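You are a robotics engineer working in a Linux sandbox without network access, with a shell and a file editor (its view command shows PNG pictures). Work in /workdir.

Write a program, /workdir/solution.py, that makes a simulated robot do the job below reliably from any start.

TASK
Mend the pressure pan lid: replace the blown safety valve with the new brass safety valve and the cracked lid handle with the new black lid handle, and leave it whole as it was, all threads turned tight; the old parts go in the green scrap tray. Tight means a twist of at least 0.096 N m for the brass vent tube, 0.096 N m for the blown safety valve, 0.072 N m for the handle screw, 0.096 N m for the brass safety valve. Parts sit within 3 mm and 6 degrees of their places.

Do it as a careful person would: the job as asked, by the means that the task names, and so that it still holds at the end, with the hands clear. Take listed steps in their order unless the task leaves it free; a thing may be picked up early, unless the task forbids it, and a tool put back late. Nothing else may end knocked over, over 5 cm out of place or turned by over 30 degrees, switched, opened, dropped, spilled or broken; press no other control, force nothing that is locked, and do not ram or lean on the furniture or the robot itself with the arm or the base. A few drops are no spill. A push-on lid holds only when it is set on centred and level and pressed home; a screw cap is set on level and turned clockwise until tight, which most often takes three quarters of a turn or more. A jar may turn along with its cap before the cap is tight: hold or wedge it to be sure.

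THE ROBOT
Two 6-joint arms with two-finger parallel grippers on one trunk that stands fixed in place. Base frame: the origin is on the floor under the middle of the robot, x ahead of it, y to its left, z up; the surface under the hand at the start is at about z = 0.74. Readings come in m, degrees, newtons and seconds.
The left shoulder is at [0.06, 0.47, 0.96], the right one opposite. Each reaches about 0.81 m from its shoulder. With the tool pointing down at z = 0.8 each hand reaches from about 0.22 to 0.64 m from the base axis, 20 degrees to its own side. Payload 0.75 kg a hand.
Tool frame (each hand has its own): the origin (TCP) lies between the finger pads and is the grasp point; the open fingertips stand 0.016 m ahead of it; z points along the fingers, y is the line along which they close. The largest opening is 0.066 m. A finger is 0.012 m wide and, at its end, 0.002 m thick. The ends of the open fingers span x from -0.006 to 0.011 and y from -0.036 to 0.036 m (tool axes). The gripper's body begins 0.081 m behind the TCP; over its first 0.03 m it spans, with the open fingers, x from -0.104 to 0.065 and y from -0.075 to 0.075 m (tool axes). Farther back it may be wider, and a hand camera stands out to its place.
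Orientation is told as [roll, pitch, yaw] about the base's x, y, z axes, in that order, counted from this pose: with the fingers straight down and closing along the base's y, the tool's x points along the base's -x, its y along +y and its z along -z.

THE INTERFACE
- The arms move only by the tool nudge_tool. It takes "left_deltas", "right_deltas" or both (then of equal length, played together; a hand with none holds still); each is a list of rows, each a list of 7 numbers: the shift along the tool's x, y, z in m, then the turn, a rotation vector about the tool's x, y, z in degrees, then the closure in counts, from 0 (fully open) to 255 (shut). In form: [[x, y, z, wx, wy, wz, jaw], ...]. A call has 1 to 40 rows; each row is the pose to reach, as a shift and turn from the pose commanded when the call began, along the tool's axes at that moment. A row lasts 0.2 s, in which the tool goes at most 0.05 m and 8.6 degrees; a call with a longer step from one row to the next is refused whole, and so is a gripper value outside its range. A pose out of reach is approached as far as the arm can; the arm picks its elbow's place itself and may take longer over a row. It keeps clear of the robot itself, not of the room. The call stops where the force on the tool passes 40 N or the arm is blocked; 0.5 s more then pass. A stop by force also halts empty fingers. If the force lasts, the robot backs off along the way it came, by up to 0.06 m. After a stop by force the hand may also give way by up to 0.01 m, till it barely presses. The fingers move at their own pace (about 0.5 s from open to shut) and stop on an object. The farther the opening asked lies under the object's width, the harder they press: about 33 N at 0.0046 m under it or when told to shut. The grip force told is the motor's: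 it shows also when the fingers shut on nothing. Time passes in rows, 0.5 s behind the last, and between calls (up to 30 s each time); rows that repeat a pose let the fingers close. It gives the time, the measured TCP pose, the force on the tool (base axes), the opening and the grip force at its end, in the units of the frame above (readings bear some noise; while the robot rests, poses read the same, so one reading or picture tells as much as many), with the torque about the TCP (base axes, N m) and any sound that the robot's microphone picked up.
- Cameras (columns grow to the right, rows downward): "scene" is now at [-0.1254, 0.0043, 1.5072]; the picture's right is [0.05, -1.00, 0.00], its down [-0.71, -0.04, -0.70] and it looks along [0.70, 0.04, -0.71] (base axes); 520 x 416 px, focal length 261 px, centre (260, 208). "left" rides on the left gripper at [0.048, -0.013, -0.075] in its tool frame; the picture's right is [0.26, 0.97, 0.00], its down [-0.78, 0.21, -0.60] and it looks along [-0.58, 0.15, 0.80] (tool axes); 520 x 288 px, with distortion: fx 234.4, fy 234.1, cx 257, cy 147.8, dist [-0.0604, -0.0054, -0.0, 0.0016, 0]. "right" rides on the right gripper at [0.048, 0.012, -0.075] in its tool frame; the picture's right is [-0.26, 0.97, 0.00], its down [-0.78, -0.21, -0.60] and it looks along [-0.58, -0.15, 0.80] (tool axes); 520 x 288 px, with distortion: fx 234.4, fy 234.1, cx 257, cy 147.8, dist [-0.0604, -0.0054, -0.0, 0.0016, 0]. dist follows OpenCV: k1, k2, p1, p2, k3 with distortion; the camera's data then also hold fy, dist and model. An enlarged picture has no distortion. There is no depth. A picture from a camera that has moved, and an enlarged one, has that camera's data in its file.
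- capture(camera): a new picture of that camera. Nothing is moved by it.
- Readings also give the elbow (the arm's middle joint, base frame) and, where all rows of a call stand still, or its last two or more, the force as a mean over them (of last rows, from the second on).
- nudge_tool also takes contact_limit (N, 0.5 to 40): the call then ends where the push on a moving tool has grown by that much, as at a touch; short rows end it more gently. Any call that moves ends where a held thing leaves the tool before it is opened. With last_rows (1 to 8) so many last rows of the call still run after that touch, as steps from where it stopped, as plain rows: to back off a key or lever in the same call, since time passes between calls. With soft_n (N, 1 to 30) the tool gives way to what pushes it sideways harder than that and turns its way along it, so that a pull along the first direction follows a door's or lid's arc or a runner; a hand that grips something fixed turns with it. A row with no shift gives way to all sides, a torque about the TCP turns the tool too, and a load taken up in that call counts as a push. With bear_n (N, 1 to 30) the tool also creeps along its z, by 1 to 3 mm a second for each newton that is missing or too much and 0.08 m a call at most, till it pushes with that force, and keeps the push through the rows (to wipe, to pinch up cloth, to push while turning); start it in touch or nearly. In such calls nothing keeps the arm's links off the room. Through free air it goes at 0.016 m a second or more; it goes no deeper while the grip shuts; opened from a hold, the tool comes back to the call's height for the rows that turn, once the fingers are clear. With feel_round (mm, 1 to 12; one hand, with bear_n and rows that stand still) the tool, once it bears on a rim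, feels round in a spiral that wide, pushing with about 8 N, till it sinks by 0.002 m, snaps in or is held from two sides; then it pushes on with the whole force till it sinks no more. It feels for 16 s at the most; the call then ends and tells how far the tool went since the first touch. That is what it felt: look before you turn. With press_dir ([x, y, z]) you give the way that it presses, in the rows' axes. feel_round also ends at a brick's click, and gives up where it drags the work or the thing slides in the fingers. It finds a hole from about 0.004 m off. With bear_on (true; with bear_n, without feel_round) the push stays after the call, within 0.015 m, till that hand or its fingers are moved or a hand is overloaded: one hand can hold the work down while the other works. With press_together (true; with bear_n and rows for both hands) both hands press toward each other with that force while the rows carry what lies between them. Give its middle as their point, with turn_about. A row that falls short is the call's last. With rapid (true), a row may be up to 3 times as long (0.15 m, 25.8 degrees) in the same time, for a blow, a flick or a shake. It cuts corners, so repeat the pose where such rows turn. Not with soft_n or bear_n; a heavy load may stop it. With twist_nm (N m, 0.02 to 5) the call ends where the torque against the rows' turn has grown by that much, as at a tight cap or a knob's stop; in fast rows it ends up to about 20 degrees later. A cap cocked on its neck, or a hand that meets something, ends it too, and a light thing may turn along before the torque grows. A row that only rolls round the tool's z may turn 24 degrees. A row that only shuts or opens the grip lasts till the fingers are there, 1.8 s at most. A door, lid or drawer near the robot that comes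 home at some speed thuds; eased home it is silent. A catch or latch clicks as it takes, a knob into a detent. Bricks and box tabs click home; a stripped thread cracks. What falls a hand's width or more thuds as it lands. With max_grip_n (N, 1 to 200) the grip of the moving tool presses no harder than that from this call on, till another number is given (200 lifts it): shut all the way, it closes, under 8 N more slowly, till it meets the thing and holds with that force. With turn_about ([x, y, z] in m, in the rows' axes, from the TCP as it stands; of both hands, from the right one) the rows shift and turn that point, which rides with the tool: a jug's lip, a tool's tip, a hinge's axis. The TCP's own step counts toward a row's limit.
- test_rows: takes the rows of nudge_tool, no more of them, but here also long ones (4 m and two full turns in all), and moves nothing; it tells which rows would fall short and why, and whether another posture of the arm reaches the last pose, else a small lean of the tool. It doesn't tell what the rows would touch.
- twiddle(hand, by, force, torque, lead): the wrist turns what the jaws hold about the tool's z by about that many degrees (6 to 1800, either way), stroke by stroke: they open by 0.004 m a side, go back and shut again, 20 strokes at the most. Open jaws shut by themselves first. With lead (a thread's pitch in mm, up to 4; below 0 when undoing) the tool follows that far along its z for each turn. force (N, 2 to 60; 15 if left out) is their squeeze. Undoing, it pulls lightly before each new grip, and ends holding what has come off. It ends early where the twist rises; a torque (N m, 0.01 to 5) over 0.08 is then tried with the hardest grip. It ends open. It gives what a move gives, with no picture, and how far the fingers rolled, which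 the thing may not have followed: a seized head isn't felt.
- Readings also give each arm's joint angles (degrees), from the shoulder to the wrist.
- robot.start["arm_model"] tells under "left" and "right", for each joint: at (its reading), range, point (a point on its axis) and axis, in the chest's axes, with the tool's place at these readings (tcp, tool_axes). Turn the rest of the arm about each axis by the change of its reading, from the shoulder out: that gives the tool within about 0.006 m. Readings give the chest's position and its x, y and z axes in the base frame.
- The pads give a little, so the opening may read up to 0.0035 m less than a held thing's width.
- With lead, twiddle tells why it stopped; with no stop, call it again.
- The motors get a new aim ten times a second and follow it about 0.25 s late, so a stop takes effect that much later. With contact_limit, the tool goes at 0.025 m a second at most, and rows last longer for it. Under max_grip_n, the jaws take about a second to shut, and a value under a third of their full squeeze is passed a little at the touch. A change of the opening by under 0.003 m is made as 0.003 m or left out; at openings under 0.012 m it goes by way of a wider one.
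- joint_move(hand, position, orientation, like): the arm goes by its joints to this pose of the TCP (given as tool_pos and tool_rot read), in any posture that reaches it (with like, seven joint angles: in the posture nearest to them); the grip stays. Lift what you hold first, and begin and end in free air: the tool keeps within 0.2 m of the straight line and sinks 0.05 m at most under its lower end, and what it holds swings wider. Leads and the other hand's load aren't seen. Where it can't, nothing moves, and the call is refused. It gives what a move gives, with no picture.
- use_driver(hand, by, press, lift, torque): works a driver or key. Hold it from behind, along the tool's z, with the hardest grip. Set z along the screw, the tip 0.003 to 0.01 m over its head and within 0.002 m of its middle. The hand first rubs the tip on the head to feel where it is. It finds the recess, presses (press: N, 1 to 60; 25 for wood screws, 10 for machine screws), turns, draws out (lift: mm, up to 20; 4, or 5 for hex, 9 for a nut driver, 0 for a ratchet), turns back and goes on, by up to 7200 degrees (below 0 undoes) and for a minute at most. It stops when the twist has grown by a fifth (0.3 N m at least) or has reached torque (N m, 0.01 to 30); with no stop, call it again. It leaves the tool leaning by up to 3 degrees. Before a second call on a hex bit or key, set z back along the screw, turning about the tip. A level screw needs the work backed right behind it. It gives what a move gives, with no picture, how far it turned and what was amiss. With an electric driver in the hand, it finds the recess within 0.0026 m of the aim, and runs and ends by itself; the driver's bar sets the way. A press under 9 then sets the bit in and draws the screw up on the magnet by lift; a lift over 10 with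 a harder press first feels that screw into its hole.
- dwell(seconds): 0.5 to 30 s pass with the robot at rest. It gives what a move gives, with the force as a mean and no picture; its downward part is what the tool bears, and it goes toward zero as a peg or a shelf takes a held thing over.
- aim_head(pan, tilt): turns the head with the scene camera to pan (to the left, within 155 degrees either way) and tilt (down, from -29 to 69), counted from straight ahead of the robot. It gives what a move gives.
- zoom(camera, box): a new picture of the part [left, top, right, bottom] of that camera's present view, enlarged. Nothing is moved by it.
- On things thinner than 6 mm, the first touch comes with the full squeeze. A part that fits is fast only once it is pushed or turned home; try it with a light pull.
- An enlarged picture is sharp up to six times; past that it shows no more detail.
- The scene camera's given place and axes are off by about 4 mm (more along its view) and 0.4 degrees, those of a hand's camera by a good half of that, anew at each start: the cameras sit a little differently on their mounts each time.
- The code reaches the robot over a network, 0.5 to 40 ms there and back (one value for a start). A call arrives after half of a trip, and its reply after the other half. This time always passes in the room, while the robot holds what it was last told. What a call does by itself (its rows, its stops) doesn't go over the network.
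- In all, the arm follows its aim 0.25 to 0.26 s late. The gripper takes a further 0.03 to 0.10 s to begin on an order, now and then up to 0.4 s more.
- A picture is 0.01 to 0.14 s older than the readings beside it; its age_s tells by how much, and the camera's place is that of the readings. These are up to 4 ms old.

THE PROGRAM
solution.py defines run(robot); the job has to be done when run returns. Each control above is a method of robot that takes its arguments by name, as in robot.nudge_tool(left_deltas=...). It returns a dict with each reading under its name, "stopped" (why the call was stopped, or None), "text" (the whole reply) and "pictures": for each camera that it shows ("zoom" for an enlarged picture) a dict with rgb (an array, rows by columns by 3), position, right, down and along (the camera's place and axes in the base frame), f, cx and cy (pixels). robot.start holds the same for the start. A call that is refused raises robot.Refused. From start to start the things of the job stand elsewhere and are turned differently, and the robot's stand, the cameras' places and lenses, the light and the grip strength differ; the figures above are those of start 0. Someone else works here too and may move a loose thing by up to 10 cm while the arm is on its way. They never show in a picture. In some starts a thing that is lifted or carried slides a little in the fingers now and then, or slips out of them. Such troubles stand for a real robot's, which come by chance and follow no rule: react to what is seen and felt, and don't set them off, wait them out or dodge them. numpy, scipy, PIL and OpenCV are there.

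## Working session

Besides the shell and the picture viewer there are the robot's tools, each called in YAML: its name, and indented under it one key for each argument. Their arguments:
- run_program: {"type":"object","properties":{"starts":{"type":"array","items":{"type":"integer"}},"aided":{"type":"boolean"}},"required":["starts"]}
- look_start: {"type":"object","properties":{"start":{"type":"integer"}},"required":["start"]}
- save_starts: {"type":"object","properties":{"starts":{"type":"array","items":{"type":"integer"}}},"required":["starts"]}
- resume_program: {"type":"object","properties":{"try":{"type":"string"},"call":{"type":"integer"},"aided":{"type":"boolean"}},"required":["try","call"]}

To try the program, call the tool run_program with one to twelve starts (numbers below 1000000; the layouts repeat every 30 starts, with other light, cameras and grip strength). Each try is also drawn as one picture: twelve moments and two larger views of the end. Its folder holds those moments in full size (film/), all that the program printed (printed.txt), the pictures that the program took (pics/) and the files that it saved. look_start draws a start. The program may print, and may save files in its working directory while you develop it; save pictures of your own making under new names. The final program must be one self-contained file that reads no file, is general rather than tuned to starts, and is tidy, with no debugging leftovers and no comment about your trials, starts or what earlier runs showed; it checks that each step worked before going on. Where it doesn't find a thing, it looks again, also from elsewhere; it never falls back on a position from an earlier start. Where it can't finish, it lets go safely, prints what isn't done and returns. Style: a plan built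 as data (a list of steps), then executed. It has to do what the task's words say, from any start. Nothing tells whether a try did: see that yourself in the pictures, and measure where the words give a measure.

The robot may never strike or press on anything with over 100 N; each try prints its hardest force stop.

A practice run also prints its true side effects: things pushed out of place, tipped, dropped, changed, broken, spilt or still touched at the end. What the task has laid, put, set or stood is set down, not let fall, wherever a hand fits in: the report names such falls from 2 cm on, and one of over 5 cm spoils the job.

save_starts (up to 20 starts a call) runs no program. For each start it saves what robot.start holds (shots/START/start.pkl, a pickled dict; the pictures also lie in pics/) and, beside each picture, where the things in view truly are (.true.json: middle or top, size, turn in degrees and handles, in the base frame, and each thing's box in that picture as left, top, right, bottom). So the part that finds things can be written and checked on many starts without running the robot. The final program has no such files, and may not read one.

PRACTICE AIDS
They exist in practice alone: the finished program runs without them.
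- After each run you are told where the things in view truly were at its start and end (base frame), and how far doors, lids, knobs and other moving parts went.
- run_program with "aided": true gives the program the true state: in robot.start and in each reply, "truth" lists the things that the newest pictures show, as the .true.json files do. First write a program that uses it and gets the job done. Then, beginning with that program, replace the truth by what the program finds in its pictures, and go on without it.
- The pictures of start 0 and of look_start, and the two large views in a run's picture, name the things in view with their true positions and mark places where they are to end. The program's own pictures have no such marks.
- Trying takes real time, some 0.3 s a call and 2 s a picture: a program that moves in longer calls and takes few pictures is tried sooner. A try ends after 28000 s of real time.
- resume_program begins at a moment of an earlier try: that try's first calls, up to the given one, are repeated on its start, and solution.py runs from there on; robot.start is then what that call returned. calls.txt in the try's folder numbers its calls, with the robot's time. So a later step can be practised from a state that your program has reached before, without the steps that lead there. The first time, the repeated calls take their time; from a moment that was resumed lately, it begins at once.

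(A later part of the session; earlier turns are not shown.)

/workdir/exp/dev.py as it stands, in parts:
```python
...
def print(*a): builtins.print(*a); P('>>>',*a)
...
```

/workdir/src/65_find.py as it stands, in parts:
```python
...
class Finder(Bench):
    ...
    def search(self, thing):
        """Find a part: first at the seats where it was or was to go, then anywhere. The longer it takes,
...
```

```bash
cd /workdir && cat src/80_job.py
```

```text
# ---------------------------------------------------------------- the steps of the job

FACE = MM * np.stack([*np.meshgrid(*[np.linspace(-3.2, 3.2, 64)] * 2), np.full((64, 64), 4.0)], -1)


def face_disc(radius):
    return np.repeat(np.linalg.norm(FACE[..., :2], axis=-1, keepdims=True) < radius, 3, -1).astype(np.float32)


def face_of(view, head):
    """The fine detail in the top of a screw's head, as if seen from straight above."""
    tone, disc = tone_of(view.read(view.smooth, view.project(carry(head, FACE)))), face_disc(2.6 * MM)
    return tone - cv2.GaussianBlur(tone * disc, (0, 0), 2.5) / (cv2.GaussianBlur(disc, (0, 0), 2.5) + 1e-6)


def sameness(before, after):
    """Near 1 where the cross in a screw's head has not turned between two looks."""
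    disc = face_disc(2.5 * MM)
    return cv2.matchTemplate(before, after[5:-5, 5:-5], cv2.TM_CCORR_NORMED, mask=disc[5:-5, 5:-5]).max()


class Job(Hands):
    """Each step first sees what is left of it to do, so that it can be tried again."""

    def survey(self):
        for arm in self.arms:
            if not arm.calibrated:
                arm.calibrate()
        for base in self.bases:
            if base.seat is None:
                self.locate(base)
        self.map_table()
        self.visit(self.left, self.tray)
        if self.things["new valve"] not in self.known():
            self.search(self.things["new valve"])

    def empty_hands(self):
        for arm in self.arms:
            thing = self.held(arm)
            if thing:
                self.set_down(arm, thing)
            if arm.height() < TABLE + 0.1:
                arm.bear()
                self.withdraw(arm, max(arm.opening + 6 * MM, 0.014) if arm.jaw == SHUT else None)

    def recover(self):
        """After a setback: free the hands, and find what has gone astray."""
        for arm in self.arms:
            arm.shunned += [arm.place] if arm.height() < TABLE + 0.1 else []
        self.empty_hands()
        for base in self.bases:
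            if base.lost:
                self.regain(base)
        riders, guard = self.whole(self.lid)[0], self.plates[-1]
        if guard in riders and sum(thing.kind is SCREWS for thing in riders) < 2:
            self.visit(self.left, guard)
        for thing in self.things.values():
            if thing.lost:
                self.search(thing)
        if self.home is not None and self.beyond(self.lid.place) > 0.035:
            self.pull_in()

    def regain(self, base):
        """Find a tray or the lid anew, and then each loose part on it by itself."""
        loose = [thing for thing in self.whole(base)[0] if thing.wound <= 0]
        self.locate(base)
        for thing in loose:
            thing.seen, thing.lost, thing.hints = False, True, [(base, thing.seat)]

    def beyond(self, place):
        """How far the lid's threads lie too far out for an upright left hand, with the lid at a place."""
        return max(self.left.distance(carry(place, post.seat[:3, 3])) for post in (OUTER, VENT)) - 0.52

    def pull_in(self):
        """Slide the lid to where the left hand can stand upright over its screws."""
        arm, lid = self.left, self.lid
        self.visit(arm, lid)
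        self.home = lid.place if self.home is None else self.home

        def cost(place):
            far = self.right.distance(carry(place, (0.175, 0, 0))) - 0.58
            return (gap(place, lid.place)[0] / 0.1 + (gap(place, lid.place)[1] / 30) ** 2
                    + (max(self.beyond(place), 0) / 0.01) ** 2 + (max(far, 0) / 0.04) ** 2)

        if self.beyond(lid.place) > 0.018:
            options = [shift(x * MM, y * MM) @ lid.place @ spin(turned)
                       for x, y, turned in product(range(-160, 21, 10), range(-60, 161, 10), range(-24, 25, 8))]
            self.drag_lid(next(place for place in sorted(options, key=cost) if self.can_slide(place)))
            if self.beyond(lid.place) > 0.035:
                raise Trouble("the lid is still too far away")

    def put_back(self):
        """Slide the lid to where it stood."""
        distance, angle = gap(self.lid.place, self.home)
        if (distance > 0.015 or angle > 8) and self.can_slide(self.home):
            self.drag_lid(self.home)

    def store(self, part, side, tray):
        """Set a part down in a tray, the same way up as it is."""
        arm, tray, kind = getattr(self, side), self.things[tray], part.kind
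        if any(self.under(point) is not tray for point in carry(part.place, kind.body)):
            self.undo(part)
            rests = [rest for rest in kind.rests if abs(rest[2, 2] - part.place[2, 2]) < 0.55]
            seats = [seat for rest in rests for seat in self.free_seats(part, tray, rest, [arm])]
            self.bring(part, arm, Spot(tray, [seat @ spin(angle) for seat in seats for angle in kind.spins]))

    def shelve(self, part):
        """Stand a screw in the rack. The new handle goes on the table first if it lies in the way there."""
        if part.holder is not self.tray or part.seat[2, 2] < 0.95:
            self.undo(part)
            rack, handle = self.rack(part), self.plates[0]
            hole = carry(rack.place(rack.seats[0]), [part.kind.foot])
            if self.room(hole, moved(handle.kind.model, handle.place))[0] < 0.03:
                rest = max(handle.kind.rests, key=lambda rest: rest[2, :3] @ handle.place[2, :3])
                seats = self.free_seats(handle, None, rest, [self.left], margin=0.07, places=6)
                self.bring(handle, self.left, Spot(None, seats))
            self.bring(part, self.left, rack)

    def mount(self, part):
        """Put the handle on the lid's studs, or the guard on the handle. What lies over it has to come off first."""
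        handle, guard = self.plates
        screws = [thing for thing in self.known() if thing.kind is SCREWS and thing.holder is self.lid]
        if part is guard:
            self.mount(handle)
        for attempt in range(4):
            if self.misfit(part) < (1.3 + 0.3 * attempt if part is guard else 3.0) * MM:
                return
            if part is guard and self.misfit(part) < 9 * MM:
                self.straighten(self.left, part)
            else:
                for screw in screws:
                    self.shelve(screw)
                if part is handle and guard.holder is self.lid:
                    self.store(guard, "left", "repair tray")
                self.bring(part, self.left, Spot(self.lid, [np.eye(4)], 0.0 if part is guard else STUDS))
            self.examine(self.left, self.lid, part.focus)
        raise Trouble(f"the {part.name} does not sit in its place")

    def stands(self, part, within=3 * MM):
        """Whether a screw or valve is in its hole."""
        if not part.post or part.holder is not self.lid:
            return False
        length = part.kind.thread.length
        return (np.linalg.norm((part.seat - part.post.seat)[:2, 3]) < within and part.seat[2, 2] > 0.97
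                and part.rise < length + min(0.6 * (-part.kind.foot[2] - length), 3.5 * MM))

    def insert(self, part):
        """Stand a screw or valve straight in its hole, on the start of its thread."""
        thread, plates = part.kind.thread, self.plates if part.kind is SCREWS else []
        seats = [shift(0, 0, thread.length) @ part.post.seat @ spin(heading) for heading in range(0, 360, 30)]
        for _ in range(4):
            if self.stands(part, 3 * MM if part.wound > 0 else min(0.9 + 0.25 * part.tries, 3) * MM):
                return
            if plates:
                self.mount(plates[-1])
            self.bring(part, self.left, Spot(self.lid, seats, -part.kind.foot[2] - thread.length, plates))
            part.tries += 1
        raise Trouble(f"the {part.name} does not stand in its hole")

    # ------------------------------------------------------------ turning

    def engage(self, part, sign):
        """Have the open fingers round a screw or valve. Gives the roll at which to grip it for a stroke.
        A screw's head is so flat that the fingertips have to rest on the guard while it is near its seat."""
        arm, post, thread = self.left, part.post, part.kind.thread
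        slacks = [((0.6 * MM, 0.6 * MM, 1.5 * MM), (2, 2, 13 if thread.period else 0.1))]
        wide, rested = thread.opening + 7 * MM, 0.0

        def hover():
            return np.clip(0.8 * (part.rise - 1.6 * MM) if sign > 0 else 0.6 * (part.rise - 0.7 * MM), 0, 2.4 * MM)

        def tool():
            return self.lid.place @ pose((part.seat - post.seat)[:3, 3] * (1, 1, 0) + hover() * UP) @ post.tool

        if np.greater(gap(arm.place, tool()), (8 * MM, 15)).any():
            self.approach(arm, part, tool, wide, slacks)
        for attempt in range(7):
            resting = not thread.period and hover() < 0.3 * MM
            if resting:
                if abs(arm.told[2, 3] - rested) > 0.25 * MM:
                    arm.sink(carry(tool(), TIP)[2] - 1.2 * MM, again=attempt > 0)
                arm.bear(post.rest)
                rested = arm.told[2, 3]
            view = self.examine(arm, part, slacks=slacks)[-1]
            miss = arm.miss(tool(), TIP)
            aside = np.linalg.norm(miss[:2])
            high = abs(miss[2]) > thread.leeway * (1.5 if resting else 1.1) + 0.1 * MM * attempt
            if aside < thread.leeway * (1 + 0.15 * attempt) and not high and abs(miss[5]) < 3:
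                break
            if aside > 3 * MM or high and resting:
                arm.grip(wide)
                arm.plumb(carry(tool(), TIP)[2] + 4 * MM)
                arm.settle(shift(0, 0, 3 * MM) @ tool())
                self.descend(arm, tool())
            elif high:
                arm.plumb(carry(tool(), TIP)[2])
            arm.line_up(tool(), within=0.45 * thread.leeway)
        else:
            raise Trouble(f"the fingers do not get round the {part.name}")
        arm.set_jaw(thread.opening)
        if thread.period:
            start = -0.4 * sign * post.half
            return start + wrap(yaw_of(arm.place) - yaw_of(part.place) - start, thread.period)
        part.face = face_of(view, pose(part.place[:3, 3], self.lid.place[:3, :3]))
        return -sign * post.half

    def wind(self, part, degrees):
        """Note that a part has been turned clockwise by so much."""
        thread = part.kind.thread
        rise = np.clip(part.rise - degrees / 360 * thread.pitch, 0, thread.length)
        part.seat = shift(0, 0, rise) @ part.post.seat @ spin(yaw_of(part.seat) - degrees)
        part.wound += degrees
        self.lid.stray = NUDGED

    def grips_it(self, part):
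        return -2.6 * MM < self.left.opening - part.kind.thread.width < 3 * MM

    def let_go(self, part):
        """Open the fingers and roll back to the middle of the stroke."""
        self.left.grip(part.kind.thread.opening)
        self.left.roll(wrap(yaw_of(self.left.place) - yaw_of(self.lid.place @ part.post.tool)))

    def spin_to(self, part, sign, goal):
        """Turn a part that runs easily till `wound` has come to a goal. The part's height keeps that count honest.
        Tells whether it got there."""
        arm, half, thread, idle = self.left, part.post.half, part.kind.thread, 0.0
        for _ in range(int(abs(goal - part.wound) / (10 * half)) + 4):
            if sign * (goal - part.wound) <= 0 or sign > 0 and idle > 600 and part.rise > thread.length - MM:
                break
            start = self.engage(part, sign)
            if (part.rise if sign > 0 else thread.length - part.rise) > 1.3 * MM:
                seen = 360 * (thread.length - part.rise + sign * 0.8 * MM) / thread.pitch
                idle += max(part.wound - seen, 0.0)
                part.wound = sign * min(sign * part.wound, sign * seen)
            rolled = 0.0
            for _ in range(2):
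                count = int(np.clip(np.ceil(sign * (goal - part.wound) / (2 * half)), 1, 4 if thread.period else 5))
                starts = [start] + [-sign * half] * (count - 1)
                stopped = arm.strokes([angle - rolled for angle in starts], sign * half - rolled)
                sound = not stopped and self.grips_it(part)
                if sound or sign > 0:
                    self.wind(part, sum(sign * half - angle for angle in starts))
                if not sound or sign * (goal - part.wound) <= 0:
                    break
                start, rolled = -sign * half, sign * half
            self.let_go(part)
        return sign * (goal - part.wound) <= 0

    def wrench(self, part, sign, needed):
        """Slow strokes with the lid pressed down: clockwise till so many have met the part's seat, the other way
        till so many have turned it. At its seat a valve stops the wrist or takes the lid along, and a screw
        stays behind in the fingers."""
        arm, post, thread = self.left, part.post, part.kind.thread
        start, count, limit = self.engage(part, sign), 0, dict(twist_nm=thread.twist) if sign > 0 else {}
        for stroke in range(int(700 / post.half)):
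            heading, before, touching = yaw_of(self.lid.place), part.face, arm.touching
            arm.roll(start)
            arm.grip(0.0)
            sound, stopped, rolled = self.grips_it(part), None, 0.0
            if sound:
                arm.bear(thread.press + (min(stroke, 6) if sign < 0 else 0))
                rolled = yaw_of(arm.place)
                stopped = arm.roll(sign * post.half - start, pace=5.0, **limit)
                sound, rolled = self.grips_it(part), wrap(rolled - yaw_of(arm.place))
                self.wind(part, rolled)
                arm.bear(post.rest if touching else 0)
            self.let_go(part)
            self.lid.stray = (2 * MM, 0.5 * post.half)
            start = self.engage(part, sign)
            if thread.period:
                turned = rolled - wrap(heading - yaw_of(self.lid.place))
                stuck = stopped or abs(rolled - turned) > 8
            else:
                stuck = sameness(before, part.face) > 0.39
                turned = 0.0 if stuck else rolled
            part.wound += turned - rolled
            if sound:
                count = count + 1 if bool(stuck) == (sign > 0) else max(count - 2, 0)
            if count == needed:
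                return
        raise Trouble(f"the {part.name} does not {'get tight' if sign > 0 else 'come loose'}")

    def undo(self, part, goal=None):
        """Unscrew a part till so many degrees of its thread are left, or else till it stands loose in its hole."""
        if not self.stands(part):
            return
        goal = goal or -0.1 * part.full - 220
        if part.wound > part.full - 270:
            self.wrench(part, -1, 1 if part.kind.thread.period else 2)
        if part.wound > goal:
            if not self.spin_to(part, -1, goal):
                raise Trouble(f"the {part.name} does not come out")
            self.withdraw(self.left, part.kind.thread.opening)

    def run_down(self, part, goal=None):
        """Screw a part in by so many degrees, or else till about its seat. One that doesn't catch its thread
        has to come out again."""
        self.insert(part)
        if not self.spin_to(part, 1, goal or part.full + (-130 if part.kind.thread.period else 130)):
            if part.rise > part.kind.thread.length - MM:
                self.shelve(part)
            raise Trouble(f"the {part.name} does not go in")

    def tighten(self, part):
        """Turn a part on till it is tight on its seat. One that sticks before its seat has to come out again."""
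        self.run_down(part)
        self.wrench(part, 1, 2 if part.kind.thread.period else 4)
        if part.rise > 2 * MM:
            self.shelve(part)
            raise Trouble(f"the {part.name} stuck before its seat")
        part.seat, part.wound = part.post.seat @ spin(yaw_of(part.seat)), part.full
        self.withdraw(self.left, part.kind.thread.opening)

    def askew(self, plate):
        """Whether the handle or the guard lies off its place by more than is safe."""
        distance, angle = gap(plate.seat @ pose(plate.kind.middle), pose(plate.kind.middle))
        return max(distance / (2.1 * MM), angle / 3.4) > 1 + 0.15 * plate.tries

    def clamp(self, part):
        """Tighten a screw on the handle and the guard. Where they turn askew, ease it and set them straight."""
        while True:
            self.tighten(part)
            self.examine(self.left, self.lid, part.focus)
            plates = list(filter(self.askew, self.plates))
            if not plates:
                return
            self.wrench(part, -1, 3)
            self.withdraw(self.left, part.kind.thread.opening)
            for plate in plates:
                plate.tries += 1
                self.straighten(self.left, plate)
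```

```bash
cd /workdir && cat src/70_handling.py
```

```text
# ---------------------------------------------------------------- picking up and putting down

Choice = namedtuple("Choice", "cost grip opening seat")
Leg = namedtuple("Leg", "cost arm spot choice")
NO_WAY, HOPELESS, REGRIP = Choice(np.inf, None, None, None), 30.0, 6.0
SPIRAL = [(0, 0, 0)] * 4 + [(0.8 * MM * np.cos(a), 0.8 * MM * np.sin(a), 0) for a in np.arange(5) * 4 * np.pi / 5]


def leaning(up):
    """What it costs to lean the hand so far that the base's z lies along `up` in the tool's axes."""
    lean = np.degrees(np.arccos(np.clip(-up[..., 2], -1, 1)))
    sideways = np.degrees(np.arcsin(np.clip(up[..., 1], -1, 1)))
    return np.where(lean < 56, (lean / 22) ** 2 + (sideways / 9) ** 2, np.inf)


def crowding(arm, tool, width, solids, own, give=0.0):
    """What it costs to come down there, close or open the fingers on a thing and go up, and the opening to use.
    The fingers may brush the `solids` by so much as these `give`."""
    best, shut = (np.inf, None), carry(tool, hand_points(width + 2.5 * MM))

    def room(points):
        if clearance(own, points, MM, SWAY) < 0.2 * MM or clearance(solids, points, MM, SWAY, give) < 0.2 * MM:
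            return 0.0
        return min(clearance(solids, points + height * MM * UP, 6 * MM, SWAY, give) for height in (4, 11, 20, 35))

    least = room(shut)
    strain = np.inf if least < MM else max(arm.strain(tool), arm.strain(shift(0, 0, 0.05) @ tool) - 3)
    for side, extra in ((7 * MM, 0.0), (3 * MM, 1.0)):
        opening = max(width + 2 * side, 0.014)
        if strain + extra < best[0]:
            spare = min(room(carry(tool, hand_points(opening))), least)
            if spare > MM:
                best = min(best, (strain + extra + ((6 * MM - spare) / (2.5 * MM)) ** 2, opening), key=lambda b: b[0])
    return best


class Fitting:
    """A held thing on the way to its seat, from which heights are counted. `error` is how far the camera
    misjudges the thing's place in the fingers."""

    def __init__(self, arm, thing, spot, seat):
        self.arm, self.thing, self.spot, self.seat = arm, thing, spot, seat
        self.error = np.zeros(3)

    @property
    def foot(self):
        return carry(self.thing.seat, self.thing.kind.foot) - self.error

    @property
    def height(self):
        return self.arm.height(self.foot) - self.point(0.0)[2]

    def point(self, height):
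        return carry(self.spot.place(self.seat), self.thing.kind.foot) + height * UP

    def tool(self, height):
        return shift(0, 0, height) @ self.spot.place(self.seat) @ inv(self.thing.seat) @ pose(self.error)

    def holes(self):
        """How far aside the hole of each plate lies."""
        offs = [carry(plate.place, self.seat[:3, 3]) - self.spot.place(self.seat)[:3, 3] for plate in self.spot.plates]
        return np.array(offs or [np.zeros(3)]) * (1, 1, 0)

    def aim(self, height, aside=(0, 0, 0), within=0.35 * MM):
        self.arm.line_up(pose(aside) @ self.tool(height), self.foot, sinking=True, within=within)

    def sink(self, height, spare=0.0):
        return self.arm.sink(self.point(height)[2], self.foot, spare)

    def plumb(self, height):
        self.arm.plumb(self.point(height)[2], self.foot)

    def lift(self, height):
        for _ in range(3):
            if self.height < height - MM:
                self.plumb(height)

    def learn(self):
        """The thing stands on the hole's rim: what it seems higher or lower is an error along the line of sight."""
        ray, off = unit(self.foot - self.arm.mount[:3, 3]), self.height - self.spot.depth
        if (-1.0 if self.spot.plates else -2.5) * MM < off < 2.5 * MM:
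            self.error = self.error + 0.5 * off * ray / (self.arm.place[2, :3] @ ray)


class Hands(Finder):
    """Takes things from wherever they lie to wherever they are to go."""

    def choose(self, arm, thing, place, spot, memo=None, give=0.0):
        """The grip that suits best both to take a thing at a place and to put it at a spot."""
        memo, grips = {} if memo is None else memo, thing.kind.grips
        if "solids" not in memo:
            memo["solids"] = self.solids(thing), [part for part in self.whole(thing)[1] if part.blocks]
        solids, model = memo["solids"]

        def crowded(where, grip, give=0.0):
            key = arm, ((where @ grip.tool).round(4) + 0.0).tobytes(), grip.width, give
            if key not in memo:
                memo[key] = crowding(arm, where @ grip.tool, grip.width, solids, moved(model, where), give)
            return memo[key]

        places = np.array([place] + [spot.place(seat) for seat in spot.seats])
        leans = leaning(places[:, 2, :3] @ np.array([grip.tool[:3, :3] for grip in grips]))
        costs = np.array([[grip.cost] for grip in grips]) + leans[:, :1] + spot.fuss * leans[:, 1:]
        best = Choice(HOPELESS, None, None, None)
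        for index, k in zip(*np.unravel_index(np.argsort(costs, axis=None), costs.shape)):
            if costs[index, k] > best.cost - 0.3:
                break
            cost, opening = crowded(place, grips[index], give)
            if costs[index, k] + cost < best.cost - 0.3:
                cost += costs[index, k] + crowded(places[k + 1], grips[index])[0]
                best = min(best, Choice(cost, grips[index], opening, spot.seats[k]), key=cost_of)
        return best if best.grip else NO_WAY

    def choose_seat(self, arm, thing, spot):
        """The seat of a spot that suits best for a thing as it is held."""
        solids, options = self.solids(), []
        for seat in spot.seats:
            tool = spot.place(seat) @ inv(thing.seat)
            if leaning(tool[2, :3]) < HOPELESS:
                raised = shift(0, 0, 1.5 * MM + spot.depth / 4) @ tool
                cost, opening = crowding(arm, raised, arm.opening + 1.5 * MM, solids, [])
                cost += spot.fuss * leaning(tool[2, :3]) + gap(arm.place, tool)[1] / 180
                options.append(Choice(cost, None, opening, seat))
        return min((choice for choice in options if choice.cost < HOPELESS), key=cost_of, default=NO_WAY)

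    def approach(self, arm, thing, tool, opening, slacks=AT_REST):
        """Bring the open fingers round a thing, looking on the way. `tool` gives their newest goal."""
        top = carry(thing.place, thing.kind.points)
        top = top[np.linalg.norm((top - carry(tool(), TIP))[:, :2], axis=1) < 0.03, 2].max()
        over = top - carry(tool(), TIP)[2] + 6 * MM
        self.travel(arm, shift(0, 0, over + 0.025) @ tool(), opening)
        self.examine(arm, thing, slacks=slacks)
        arm.move(shift(0, 0, over + 2 * MM) @ tool(), pace=0.008)
        for attempt in range(4):
            arm.settle(shift(0, 0, over) @ tool())
            self.examine(arm, thing, slacks=slacks)
            if attempt > 1 or np.linalg.norm(arm.miss(tool(), TIP)[:2]) < 2.5 * MM:
                if self.descend(arm, tool()) < 3.5 * MM or attempt == 3:
                    return
                arm.plumb(carry(tool(), TIP)[2] + over)

    def descend(self, arm, goal):
        """Lower the fingers to a goal. Gives how far above it they stay."""
        level = carry(goal, TIP)[2]
        for spare in (3 * MM, 4 * MM):
            if arm.height() > level + spare:
                arm.line_up(goal, within=0.7 * MM)
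                arm.plumb(level + 2 * MM)
        arm.line_up(goal, sinking=True)
        return arm.sink(level)

    def seize(self, arm, thing, choice):
        self.approach(arm, thing, lambda: thing.place @ choice.grip.tool, choice.opening)
        if not -6 * MM < arm.grip(0.0) - choice.grip.width < 3 * MM or arm.opening < 0.5 * MM:
            thing.misses.append(thing.place)
            self.withdraw(arm, choice.opening)
            raise Lost(thing)

    def withdraw(self, arm, opening):
        arm.grip(opening)
        arm.plumb(arm.height() + 0.018)

    def grasp(self, arm, thing, choice):
        """Close the fingers on a part, which they draw to their middle."""
        self.seize(arm, thing, choice)
        line, thing.hints = arm.place[:3, 1], [(thing.holder, thing.seat)]
        off = carry(arm.place, (0, 0, 0.01)) - carry(thing.place @ choice.grip.tool, (0, 0, 0.01))
        thing.put(arm, pose(line * (line @ off)) @ thing.place)

    def take(self, arm, thing, choice):
        """Grip a thing and lift it. A screw or valve that takes the lid along is left for more undoing."""
        holder = thing.holder
        rooted = holder is self.lid and thing.post
        self.grasp(arm, thing, choice)
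        start = carry(arm.place, TIP)
        for heights in ((6, 11), (18, 25)) if rooted else ((24,),):
            for height in heights:
                arm.nudge(start + height * MM * UP)
            if rooted and self.lid_follows(arm, start, heights[-1] * MM):
                for height in (arm.height() - start[2]) * np.array([0.6, 0.25, 0.0]):
                    arm.nudge(start + (height + MM) * UP)
                arm.bear()
                thing.holder, thing.seat = thing.hints[0]
                thing.wound, holder.stray = max(thing.wound, 0.0) + 200, UNSURE
                self.withdraw(arm, choice.opening)
                raise Trouble(f"the {thing.name} is not free yet")
        thing.wound = 0.0
        if holder:
            holder.stray = NUDGED
        self.check_hold(arm, thing)

    def lid_follows(self, arm, start, height):
        """Whether the lid has come up with a part that was gripped at a point and was to rise by a height.
        Its weight keeps the hand far below that."""
        lid, rise = self.lid, carry(arm.place, TIP) - start
        views, (riders, model) = arm.views(start, 0.10), self.whole(lid)
        others, about = self.hiders(arm, start, lid, *riders), carry(inv(lid.place), start)
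        tipped = lid.place @ twist(np.r_[0, 0, 0, 0, -np.degrees(rise[2] / (about[0] + LID_RADIUS * MM)), 0], about)
        still = find(views, model, lid.place, doubts((2 * MM, 2 * MM, MM), 1.0), about, others)
        lifted = find(views, model, pose(rise) @ tipped, doubts(MM + 0.07 * rise[2], 1.2), about, others)
        if rise[2] < height - 11 * MM:
            return lifted.score > still.score - 0.15
        return lifted.score > max(still.score + 0.05, FAIR) and carry(lifted.place, about)[2] > start[2] + 0.6 * rise[2]

    def check_hold(self, arm, thing, views=None):
        """See how a thing sits in the fingers."""
        if arm.opening < 0.5 * MM:
            raise Trouble(f"the {thing.name} has slipped out of the fingers")
        slacks = BY_ITS_HEAD if thing.kind is SCREWS else IN_HAND
        if not self.refit(arm, views or arm.views(thing.focus, thing.kind.spans[-1]), thing, slacks):
            raise Trouble(f"the {thing.name} has shifted in the fingers")

    def lookout(self, arm, thing, above, target):
        """A pose near `above` from which a held thing hides little of its target."""
        marks = target + MM * np.array([(x, y, 0.5) for x in range(-16, 17, 8) for y in range(-16, 17, 8)])
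        points, solids, options = self.outline(arm), self.solids(), []
        ahead, aside = np.cross(above[:3, 1], -UP), above[:3, 1] * (1, 1, 0)
        for x, y in product((0, -0.022), (0, -0.035, 0.035)):
            tool = pose(x * ahead + y * aside) @ above
            arm.lens.camera = tool @ arm.mount
            shown = arm.lens.inside(arm.lens.project(marks), 12) & ~hidden(
                arm.lens.eye, marks, [(hand(arm.opening), tool), (thing.kind.model, tool @ thing.seat)], MM)
            if clearance(solids, carry(tool, points), 0.01) > 8 * MM:
                options.append((shown.mean() - np.hypot(x, y) * 4 - 0.05 * arm.strain(tool), tool))
        return max(options, key=lambda option: option[0], default=(0, above))[1]

    def compare(self, arm, thing, base, target):
        """See a held thing and the place where it is to go in the same pictures."""
        views = arm.views(carry(thing.place, thing.kind.foot), *thing.kind.spans)
        self.sight(arm, views, base, target)
        self.check_hold(arm, thing, views[::-1])

    def put(self, arm, thing, spot, choice):
        """Set a held thing down, or into its hole, and let go."""
        way, base, depth = Fitting(arm, thing, spot, choice.seat), spot.holder, spot.depth
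        thing.hints = [(base, choice.seat)] + thing.hints[-1:]
        self.travel(arm, self.lookout(arm, thing, way.tool(depth + 0.035), way.point(depth)))
        if base and not self.sight(arm, arm.views(way.point(depth), 0.16, 0.06), base, way.point(depth)):
            raise Lost(base)
        self.check_hold(arm, thing)
        self.travel(arm, way.tool(depth + 0.022))
        arm.move(way.tool(depth + 7 * MM), pace=0.006)
        if depth:
            self.plug(way)
        else:
            self.hover(way, looks=3 * (base is self.lid))
            way.aim(0.0, within=MM)
            way.sink(-0.7 * MM)
            if base is self.lid:
                self.trim(arm, thing)
        off = way.point(0.0) - carry(thing.place, thing.kind.foot)
        self.release(arm, thing, base, off if depth else off * UP, choice.opening)

    def hover(self, way, looks=3):
        """Bring a held thing close over its place."""
        arm, height = way.arm, way.spot.depth + 3.5 * MM
        arm.settle(way.tool(height), way.foot)
        for _ in range(looks):
            self.compare(arm, way.thing, way.spot.holder, way.point(way.spot.depth))
            if np.abs(arm.miss(way.tool(height), way.foot) / ([2 * MM] * 3 + [2.5] * 3)).max() < 1:
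                return
            arm.settle(way.tool(height), way.foot)

    def plug(self, way):
        """Peck at a hole till a held thing is in it. Give up where something else is in the way or shifts."""
        depth, start, misses = way.spot.depth, way.point(0.0), 0
        for nudge in SPIRAL:
            self.hover(way)
            holes = way.holes()
            if np.linalg.norm(holes[0] - holes[-1]) > 2.2 * MM or np.linalg.norm(way.point(0.0) - start) > 0.014:
                break
            if self.peck(way, holes.mean(0) + nudge):
                if not way.spot.plates or self.find_stud(way):
                    return
                misses += 1
                way.lift(depth - 2 * MM)
            if way.height > depth + 3.5 * MM or misses == 2:
                break
            way.lift(depth + 4 * MM)
            if way.spot.plates:
                self.examine(way.arm, way.spot.plates[-1])
        raise Trouble(f"the {way.thing.name} does not go into its place")

    def peck(self, way, aside):
        """Try once to lower a held thing into its hole, or through the plates. Tells whether that worked."""
        depth = way.spot.depth
        way.aim(depth - (MM if way.spot.plates else 0), aside)
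        if way.sink(depth - 3.2 * MM) > 1.6 * MM:
            self.compare(way.arm, way.thing, way.spot.holder, way.point(depth))
            way.learn()
            return False
        if way.spot.plates:
            way.aim(depth - 4.5 * MM, way.holes()[0])
            return way.sink(depth - 5.7 * MM) < 2 * MM
        if depth > 5.2 * MM:
            way.plumb(MM)
        return way.sink(0.0, spare=MM) < max(2 * MM, depth / 3)

    def find_stud(self, way):
        """Under the plates, peck on till a screw's tip has dropped into its stud. Tells whether it may be let go.
        Pressed on the stud's rim it could jump, so one that keeps missing is in the end dropped from just above."""
        way.plumb(STUD_THREAD + 1.5 * MM)
        for nudge in SPIRAL[2:6]:
            way.aim(STUD_THREAD, nudge)
            if way.sink(-0.5 * MM) < 1.7 * MM:
                return True
            way.lift(STUD_THREAD + 2.5 * MM)
        way.thing.tries += 1
        return way.thing.tries > 3

    def release(self, arm, thing, base, off, opening):
        """Let go of a thing, which then lies `off` from where it was held, and see that it does."""
        arm.bear(2)
        thing.put(base, pose(off) @ thing.place if base else thing.kind.settled(thing.place))
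        self.withdraw(arm, opening)
        if base:
            base.stray = NUDGED
        self.examine(arm, thing)

    def trim(self, arm, thing):
        """Slide a held part that rests on the lid till it is seen to be in its place."""
        for _ in range(4):
            arm.bear()
            self.compare(arm, thing, self.lid, carry(self.lid.place, thing.kind.foot))
            goal, foot = self.lid.place @ inv(thing.seat), carry(thing.seat, thing.kind.foot)
            if np.abs(arm.miss(goal, foot)[[0, 1, 5]] / (0.6 * MM, 0.6 * MM, 1.2)).max() < 1:
                return
            arm.line_up(goal, foot)

    def straighten(self, arm, thing):
        """Push a part that lies askew on the lid into its place."""
        choice = self.choose(arm, thing, thing.place, Spot(self.lid, [np.eye(4)]))
        if choice is NO_WAY:
            raise Trouble(f"the fingers have no room at the {thing.name}")
        self.grasp(arm, thing, choice)
        self.trim(arm, thing)
        self.release(arm, thing, self.lid, np.zeros(3), choice.opening)

    def set_down(self, arm, thing):
        """Free a hand: where the thing lies best, or else on the table just as it is held."""
        arm.bear()
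        with suppress(Trouble):
            arm.plumb(arm.height() + 0.012)
            self.check_hold(arm, thing)
            stops = self.stopovers(thing, [arm], Spot(self.lid, [np.eye(4)]))
            legs = [Leg(choice.cost + REGRIP * (not stop.depth), arm, stop, choice)
                    for stop in stops for choice in [self.choose_seat(arm, thing, stop)] if choice is not NO_WAY]
            for leg in sorted(legs, key=cost_of)[:2]:
                with suppress(Trouble):
                    if thing.holder is arm:
                        self.put(arm, thing, leg.spot, leg.choice)
        if thing.holder is arm and arm.grip(0.0) > 0.5 * MM:
            with suppress(Trouble):
                seat = self.free_seats(thing, None, thing.kind.rests[0], [arm], [0], 0.07)[0]
                way = carry(seat - thing.place, thing.kind.middle)
                lowest = carry(arm.place, self.outline(arm))[:, 2].min()
                self.travel(arm, shift(*way[:2], TABLE + 0.025 - lowest) @ arm.place)
            for level in np.arange(arm.height(), TABLE + 2 * MM, -4 * MM):
                if arm.sink(level) > 3.5 * MM:
                    break
            arm.bear()
            arm.grip(arm.opening + 0.012)
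        if thing.holder is arm:
            thing.put(None, thing.place)
            thing.lost = True

    def stopovers(self, thing, arms, spot):
        """Spots to take a new grip at, first those where a thing lies most nearly as it has to end."""
        wanted, kind = spot.place(spot.seats[0])[2, :3], thing.kind
        stops = [self.rack(thing)] if kind.thread and spot.holder is self.lid else []
        for rest in sorted(kind.rests + kind.slants, key=lambda rest: angle_between(rest[2, :3], wanted)):
            headings = (0, 30) if kind.thread and abs(rest[2, 2]) > 0.99 else range(0, 360, 45)
            seats = self.free_seats(thing, None, rest, arms, headings, 0.07, 6 if kind is HANDLES else 3)
            stops += [Spot(None, [seat @ spin(angle) for angle in kind.spins]) for seat in seats]
        return stops

    def rack(self, thing):
        """The first hole of the rack that is free and takes a screw or valve."""
        holes = RACK_HOLES[2:] if thing.kind is VALVES else RACK_HOLES[1::-1]
        others = [other.focus for other in self.known(thing)
                  if other.kind.thread and other.holder not in self.arms]
        x = max((x * MM for x, _ in holes),
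                key=lambda x: min([0.012] + [np.linalg.norm(carry(self.tray.place, (x, 0, 0.02)) - p) for p in others]))
        depth = min(-thing.kind.foot[2], (RACK_TOP - 4) * MM)
        height = RACK_TOP * MM - depth - thing.kind.foot[2]
        return Spot(self.tray, [flat(x, 0, height, heading) for heading in range(0, 360, 30)], depth)

    def next_leg(self, thing, arm, spot, give=0.0):
        """Which hand takes a thing where next, on the easiest way to a spot that `arm` is to put it at.
        Where the thing lies too close to others, the fingers have to squeeze in."""
        memo = {}

        def first_leg(stop, onward):
            if thing.holder in self.arms:
                choices = {thing.holder: self.choose_seat(thing.holder, thing, stop)}
            else:
                choices = {one: self.choose(one, thing, thing.place, stop, memo, give)
                           for one in self.arms if one.distance(thing.focus) < 0.72}
            options = [Leg(choice.cost + onward, one, stop, choice)
                       for one, choice in choices.items() if one is arm or stop is not spot]
            return min(options, key=cost_of, default=Leg(np.inf, arm, stop, NO_WAY))

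        best, goals = first_leg(spot, 0.0), {spot: 0.0}
        stops = self.stopovers(thing, {arm, self.nearest_arm(thing.focus)}, spot) if best.cost > 1.5 * REGRIP else []
        for legs in (1, 2, 3):
            reached = {}
            for stop in stops:
                if best.cost < (2 * legs - 0.5) * REGRIP:
                    return best
                place = stop.place(stop.seats[0]) if stop.holder else thing.kind.settled(stop.seats[0])
                onward = REGRIP + min([self.choose(arm, thing, place, goal, memo).cost + rest
                                       for goal, rest in goals.items()], default=np.inf)
                if onward < best.cost:
                    best = min(best, first_leg(stop, onward), key=cost_of)
                    reached[stop] = onward
            goals = dict(sorted(reached.items(), key=lambda item: item[1])[:8])
            stops = [stop for stop in stops if stop not in reached]
        if best.cost == np.inf and thing.holder in self.arms:
            best = min((first_leg(stop, 0.0) for stop in self.stopovers(thing, [thing.holder], spot)), key=cost_of)
        if best.cost < np.inf:
            return best
        if thing.holder not in self.arms:
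            if give < 4 * MM:
                return self.next_leg(thing, arm, spot, give + 1.5 * MM)
            standing = thing.kind.thread and thing.holder and thing.seat[2, 2] > 0.97
            thing.lost, thing.hints = True, [(thing.holder, thing.seat)] if standing else []
            thing.misses.append(thing.place)
        raise Trouble(f"no hand finds a way to take the {thing.name} there")

    def bring(self, thing, arm, spot):
        """Take a thing to a spot, with stops to turn it or to change hands where that is needed."""
        for _ in range(5):
            leg = None
            if thing.holder not in self.arms:
                viewer = self.nearest_arm(thing.focus, arm)
                if gap(viewer.place, pose(thing.focus))[0] > 0.06 or thing.viewer is not viewer:
                    self.visit(viewer, thing)
                leg = self.next_leg(thing, arm, spot)
                if leg.arm is not viewer:
                    self.visit(leg.arm, thing)
                self.take(leg.arm, thing, leg.choice)
                leg = leg._replace(choice=self.choose_seat(leg.arm, thing, leg.spot))
            if not leg or leg.choice is NO_WAY:
                leg = self.next_leg(thing, arm, spot)
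            self.put(leg.arm, thing, leg.spot, leg.choice)
            if leg.spot is spot:
                return
        raise Trouble(f"the {thing.name} could not be turned the right way up")

    def drag_lid(self, goal):
        """Slide the lid along the table."""
        arm, lid = self.left, self.lid
        choice = self.choose(arm, lid, lid.place, Spot(None, [goal]))
        if choice is NO_WAY:
            raise Trouble("the lid is out of reach")
        self.seize(arm, lid, choice)
        hold = inv(arm.place) @ lid.place
        try:
            arm.move(shift(0, 0, MM) @ goal @ inv(hold), pace=0.006, turn_pace=1.5)
            arm.bear()
        finally:
            there = arm.place @ hold
            lid.seat = pose(carry(there, lid.kind.focus) * (1, 1, 0) + TABLE * UP) @ spin(yaw_of(there)) @ pose(
                -lid.kind.focus * (1, 1, 0))
            lid.stray = (3 * MM, 3.0)
            self.withdraw(arm, choice.opening)
        self.examine(arm, lid)

    def can_slide(self, goal):
        """Whether the lid has room to slide to a place."""
        shadow = np.vstack([samples(LID[:1], 0.02), samples(HANDLE[4:5], 0.02)]) * (1, 1, 0) + 9 * MM * UP
        grip, solids, rooms = samples(HANDLE[2:4], 0.02) * (1, 1, 0) + 0.03 * UP, self.solids(self.lid), []
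        for share in np.linspace(0, 1, 5):
            low, high = (carry(between(self.lid.place, goal, share), points) for points in (shadow, grip))
            rooms.append(min(self.room(low, solids).min(), self.room(high, solids).min(), self.brink(low).min()))
        return min(rooms) > min(0.018, rooms[0] - 2 * MM)
```

```bash
cd /workdir && cat > /tmp/w/sheet.py <<'E'
import sys,glob,os,re,cv2,numpy as np
run,a,b=sys.argv[1],int(sys.argv[2]),int(sys.argv[3])
cols=int(sys.argv[4]) if len(sys.argv)>4 else 5
pat=sys.argv[5] if len(sys.argv)>5 else ''
W=1500//cols; H=int(W*0.66)
T={int(l.split()[0]):l.split()[1] for l in open(f'runs/{run}/calls.txt') if l[0].isdigit()}
fs=sorted([f for f in glob.glob(f'runs/{run}/pics/*.png') if a<=int(os.path.basename(f).split('_')[0])<=b and re.search(pat,os.path.basename(f))],key=lambda f:int(os.path.basename(f).split('_')[0]))
ims=[]
for f in fs:
    im=cv2.imread(f); s=min(W/im.shape[1],H/im.shape[0]); im=cv2.resize(im,None,fx=s,fy=s,interpolation=cv2.INTER_AREA)
    im=(255*(im/255.)**0.7).astype(np.uint8)
    c=np.zeros((H,W,3),np.uint8); c[:im.shape[0],:im.shape[1]]=im[:H,:W]
    n=os.path.basename(f)[:-4]
    cv2.putText(c,n+' '+T.get(int(n.split('_')[0]),''),(3,14),0,0.45,(0,255,255),1)
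    ims.append(c)
while len(ims)%cols: ims.append(np.zeros((H,W,3),np.uint8))
cv2.imwrite('view/pv.png',np.vstack([np.hstack(ims[i:i+cols]) for i in range(0,len(ims),cols)]))
print(len(fs))
E
ls runs/042_start23/pics/*.png | sed 's/.*\///;s/.png//' | sort -n | tr '\n' ' ' | cut -c1-2500; python3 /tmp/w/sheet.py 042_start23 360 490 6
```

```text
000_left 000_right 000_scene 002_zoom 004_zoom 005_zoom 007_zoom 010_zoom 011_zoom 017_scene 018_zoom 020_scene 021_zoom 023_scene 024_zoom 026_scene 028_left 029_zoom 034_scene 035_zoom 036_zoom 037_zoom 038_zoom 039_zoom 040_zoom 041_zoom 042_zoom 043_zoom 047_zoom 052_zoom 059_left 060_zoom 065_left 066_zoom 073_left 074_zoom 093_left 094_zoom 102_zoom 103_zoom 106_zoom 107_zoom 119_zoom 120_zoom 132_zoom 133_zoom 146_zoom 147_zoom 158_zoom 159_zoom 170_zoom 171_zoom 182_zoom 183_zoom 186_zoom 187_zoom 194_zoom 195_zoom 201_zoom 202_zoom 208_zoom 209_zoom 215_zoom 216_zoom 222_zoom 223_zoom 225_zoom 226_zoom 236_zoom 237_zoom 243_zoom 244_zoom 251_zoom 252_zoom 263_zoom 264_zoom 275_zoom 276_zoom 279_zoom 280_zoom 288_zoom 289_zoom 295_zoom 296_zoom 303_zoom 304_zoom 310_zoom 311_zoom 316_zoom 317_zoom 323_zoom 324_zoom 327_zoom 328_zoom 330_zoom 331_zoom 337_zoom 338_zoom 341_zoom 342_zoom 350_zoom 351_zoom 357_zoom 358_zoom 361_zoom 362_zoom 368_zoom 369_zoom 372_zoom 373_zoom 381_zoom 382_zoom 387_zoom 388_zoom 398_zoom 399_zoom 402_zoom 403_zoom 411_zoom 415_zoom 416_zoom 420_left 421_zoom 424_zoom 426_left 427_zoom 440_scene 441_zoom 442_zoom 443_zoom 444_zoom 448_zoom 449_zoom 453_zoom 454_zoom 458_scene 459_zoom 460_zoom 461_zoom 462_zoom 463_zoom 464_zoom 465_zoom 466_zoom 467_zoom 470_left 471_zoom 475_left 476_zoom 480_left 481_zoom 485_left 486_zoom 488_left 489_zoom 492_left 493_zoom 497_scene 498_zoom 499_zoom 500_zoom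 501_zoom 503_zoom 504_left 506_zoom 507_left 509_left 510_zoom 512_left 513_zoom 516_left 517_zoom 530_zoom 534_zoom 544_left 545_zoom 548_zoom 549_zoom 556_zoom 557_zoom 561_zoom 562_zoom 566_scene 567_zoom 568_zoom 569_zoom 570_zoom 571_zoom 572_zoom 573_zoom 574_zoom 575_zoom 577_zoom 579_zoom 581_zoom 582_zoom 591_zoom 592_zoom 597_scene 598_zoom 599_zoom 600_zoom 601_zoom 602_zoom 603_zoom 605_zoom 607_zoom 609_zoom 611_zoom 612_zoom 621_zoom 622_zoom 627_scene 628_zoom 629_zoom 630_zoom 631_zoom 632_zoom 633_zoom 635_zoom 637_zoom 641_left 642_zoom 644_left 645_zoom 649_zoom 653_zoom 655_zoom 657_zoom 661_zoom 665_zoom 667_zoom 669_zoom 671_zoom 673_zoom 676_zoom 680_zoom 682_zoom 685_zoom 687_zoom 689_zoom 691_zoom 695_left 696_zoom 699_zoom 701_zoom 704_zoom 706_zoom 708_left 709_zoom 711_zoom 712_zoom 721_zoom 722_zoom 727_scene 728_zoom 729_zoom 730_zoom 731_zoom 732_zoom 733_zoom 735_zoom 737_zoom 739_zoom 741_zoom 743_zoom 745_zoom 748_zoom 752_zoom 754_zoom 756_zoom 758_zoom 760_zoom 764_zoom 768_zoom 770_zoom 77
51
```

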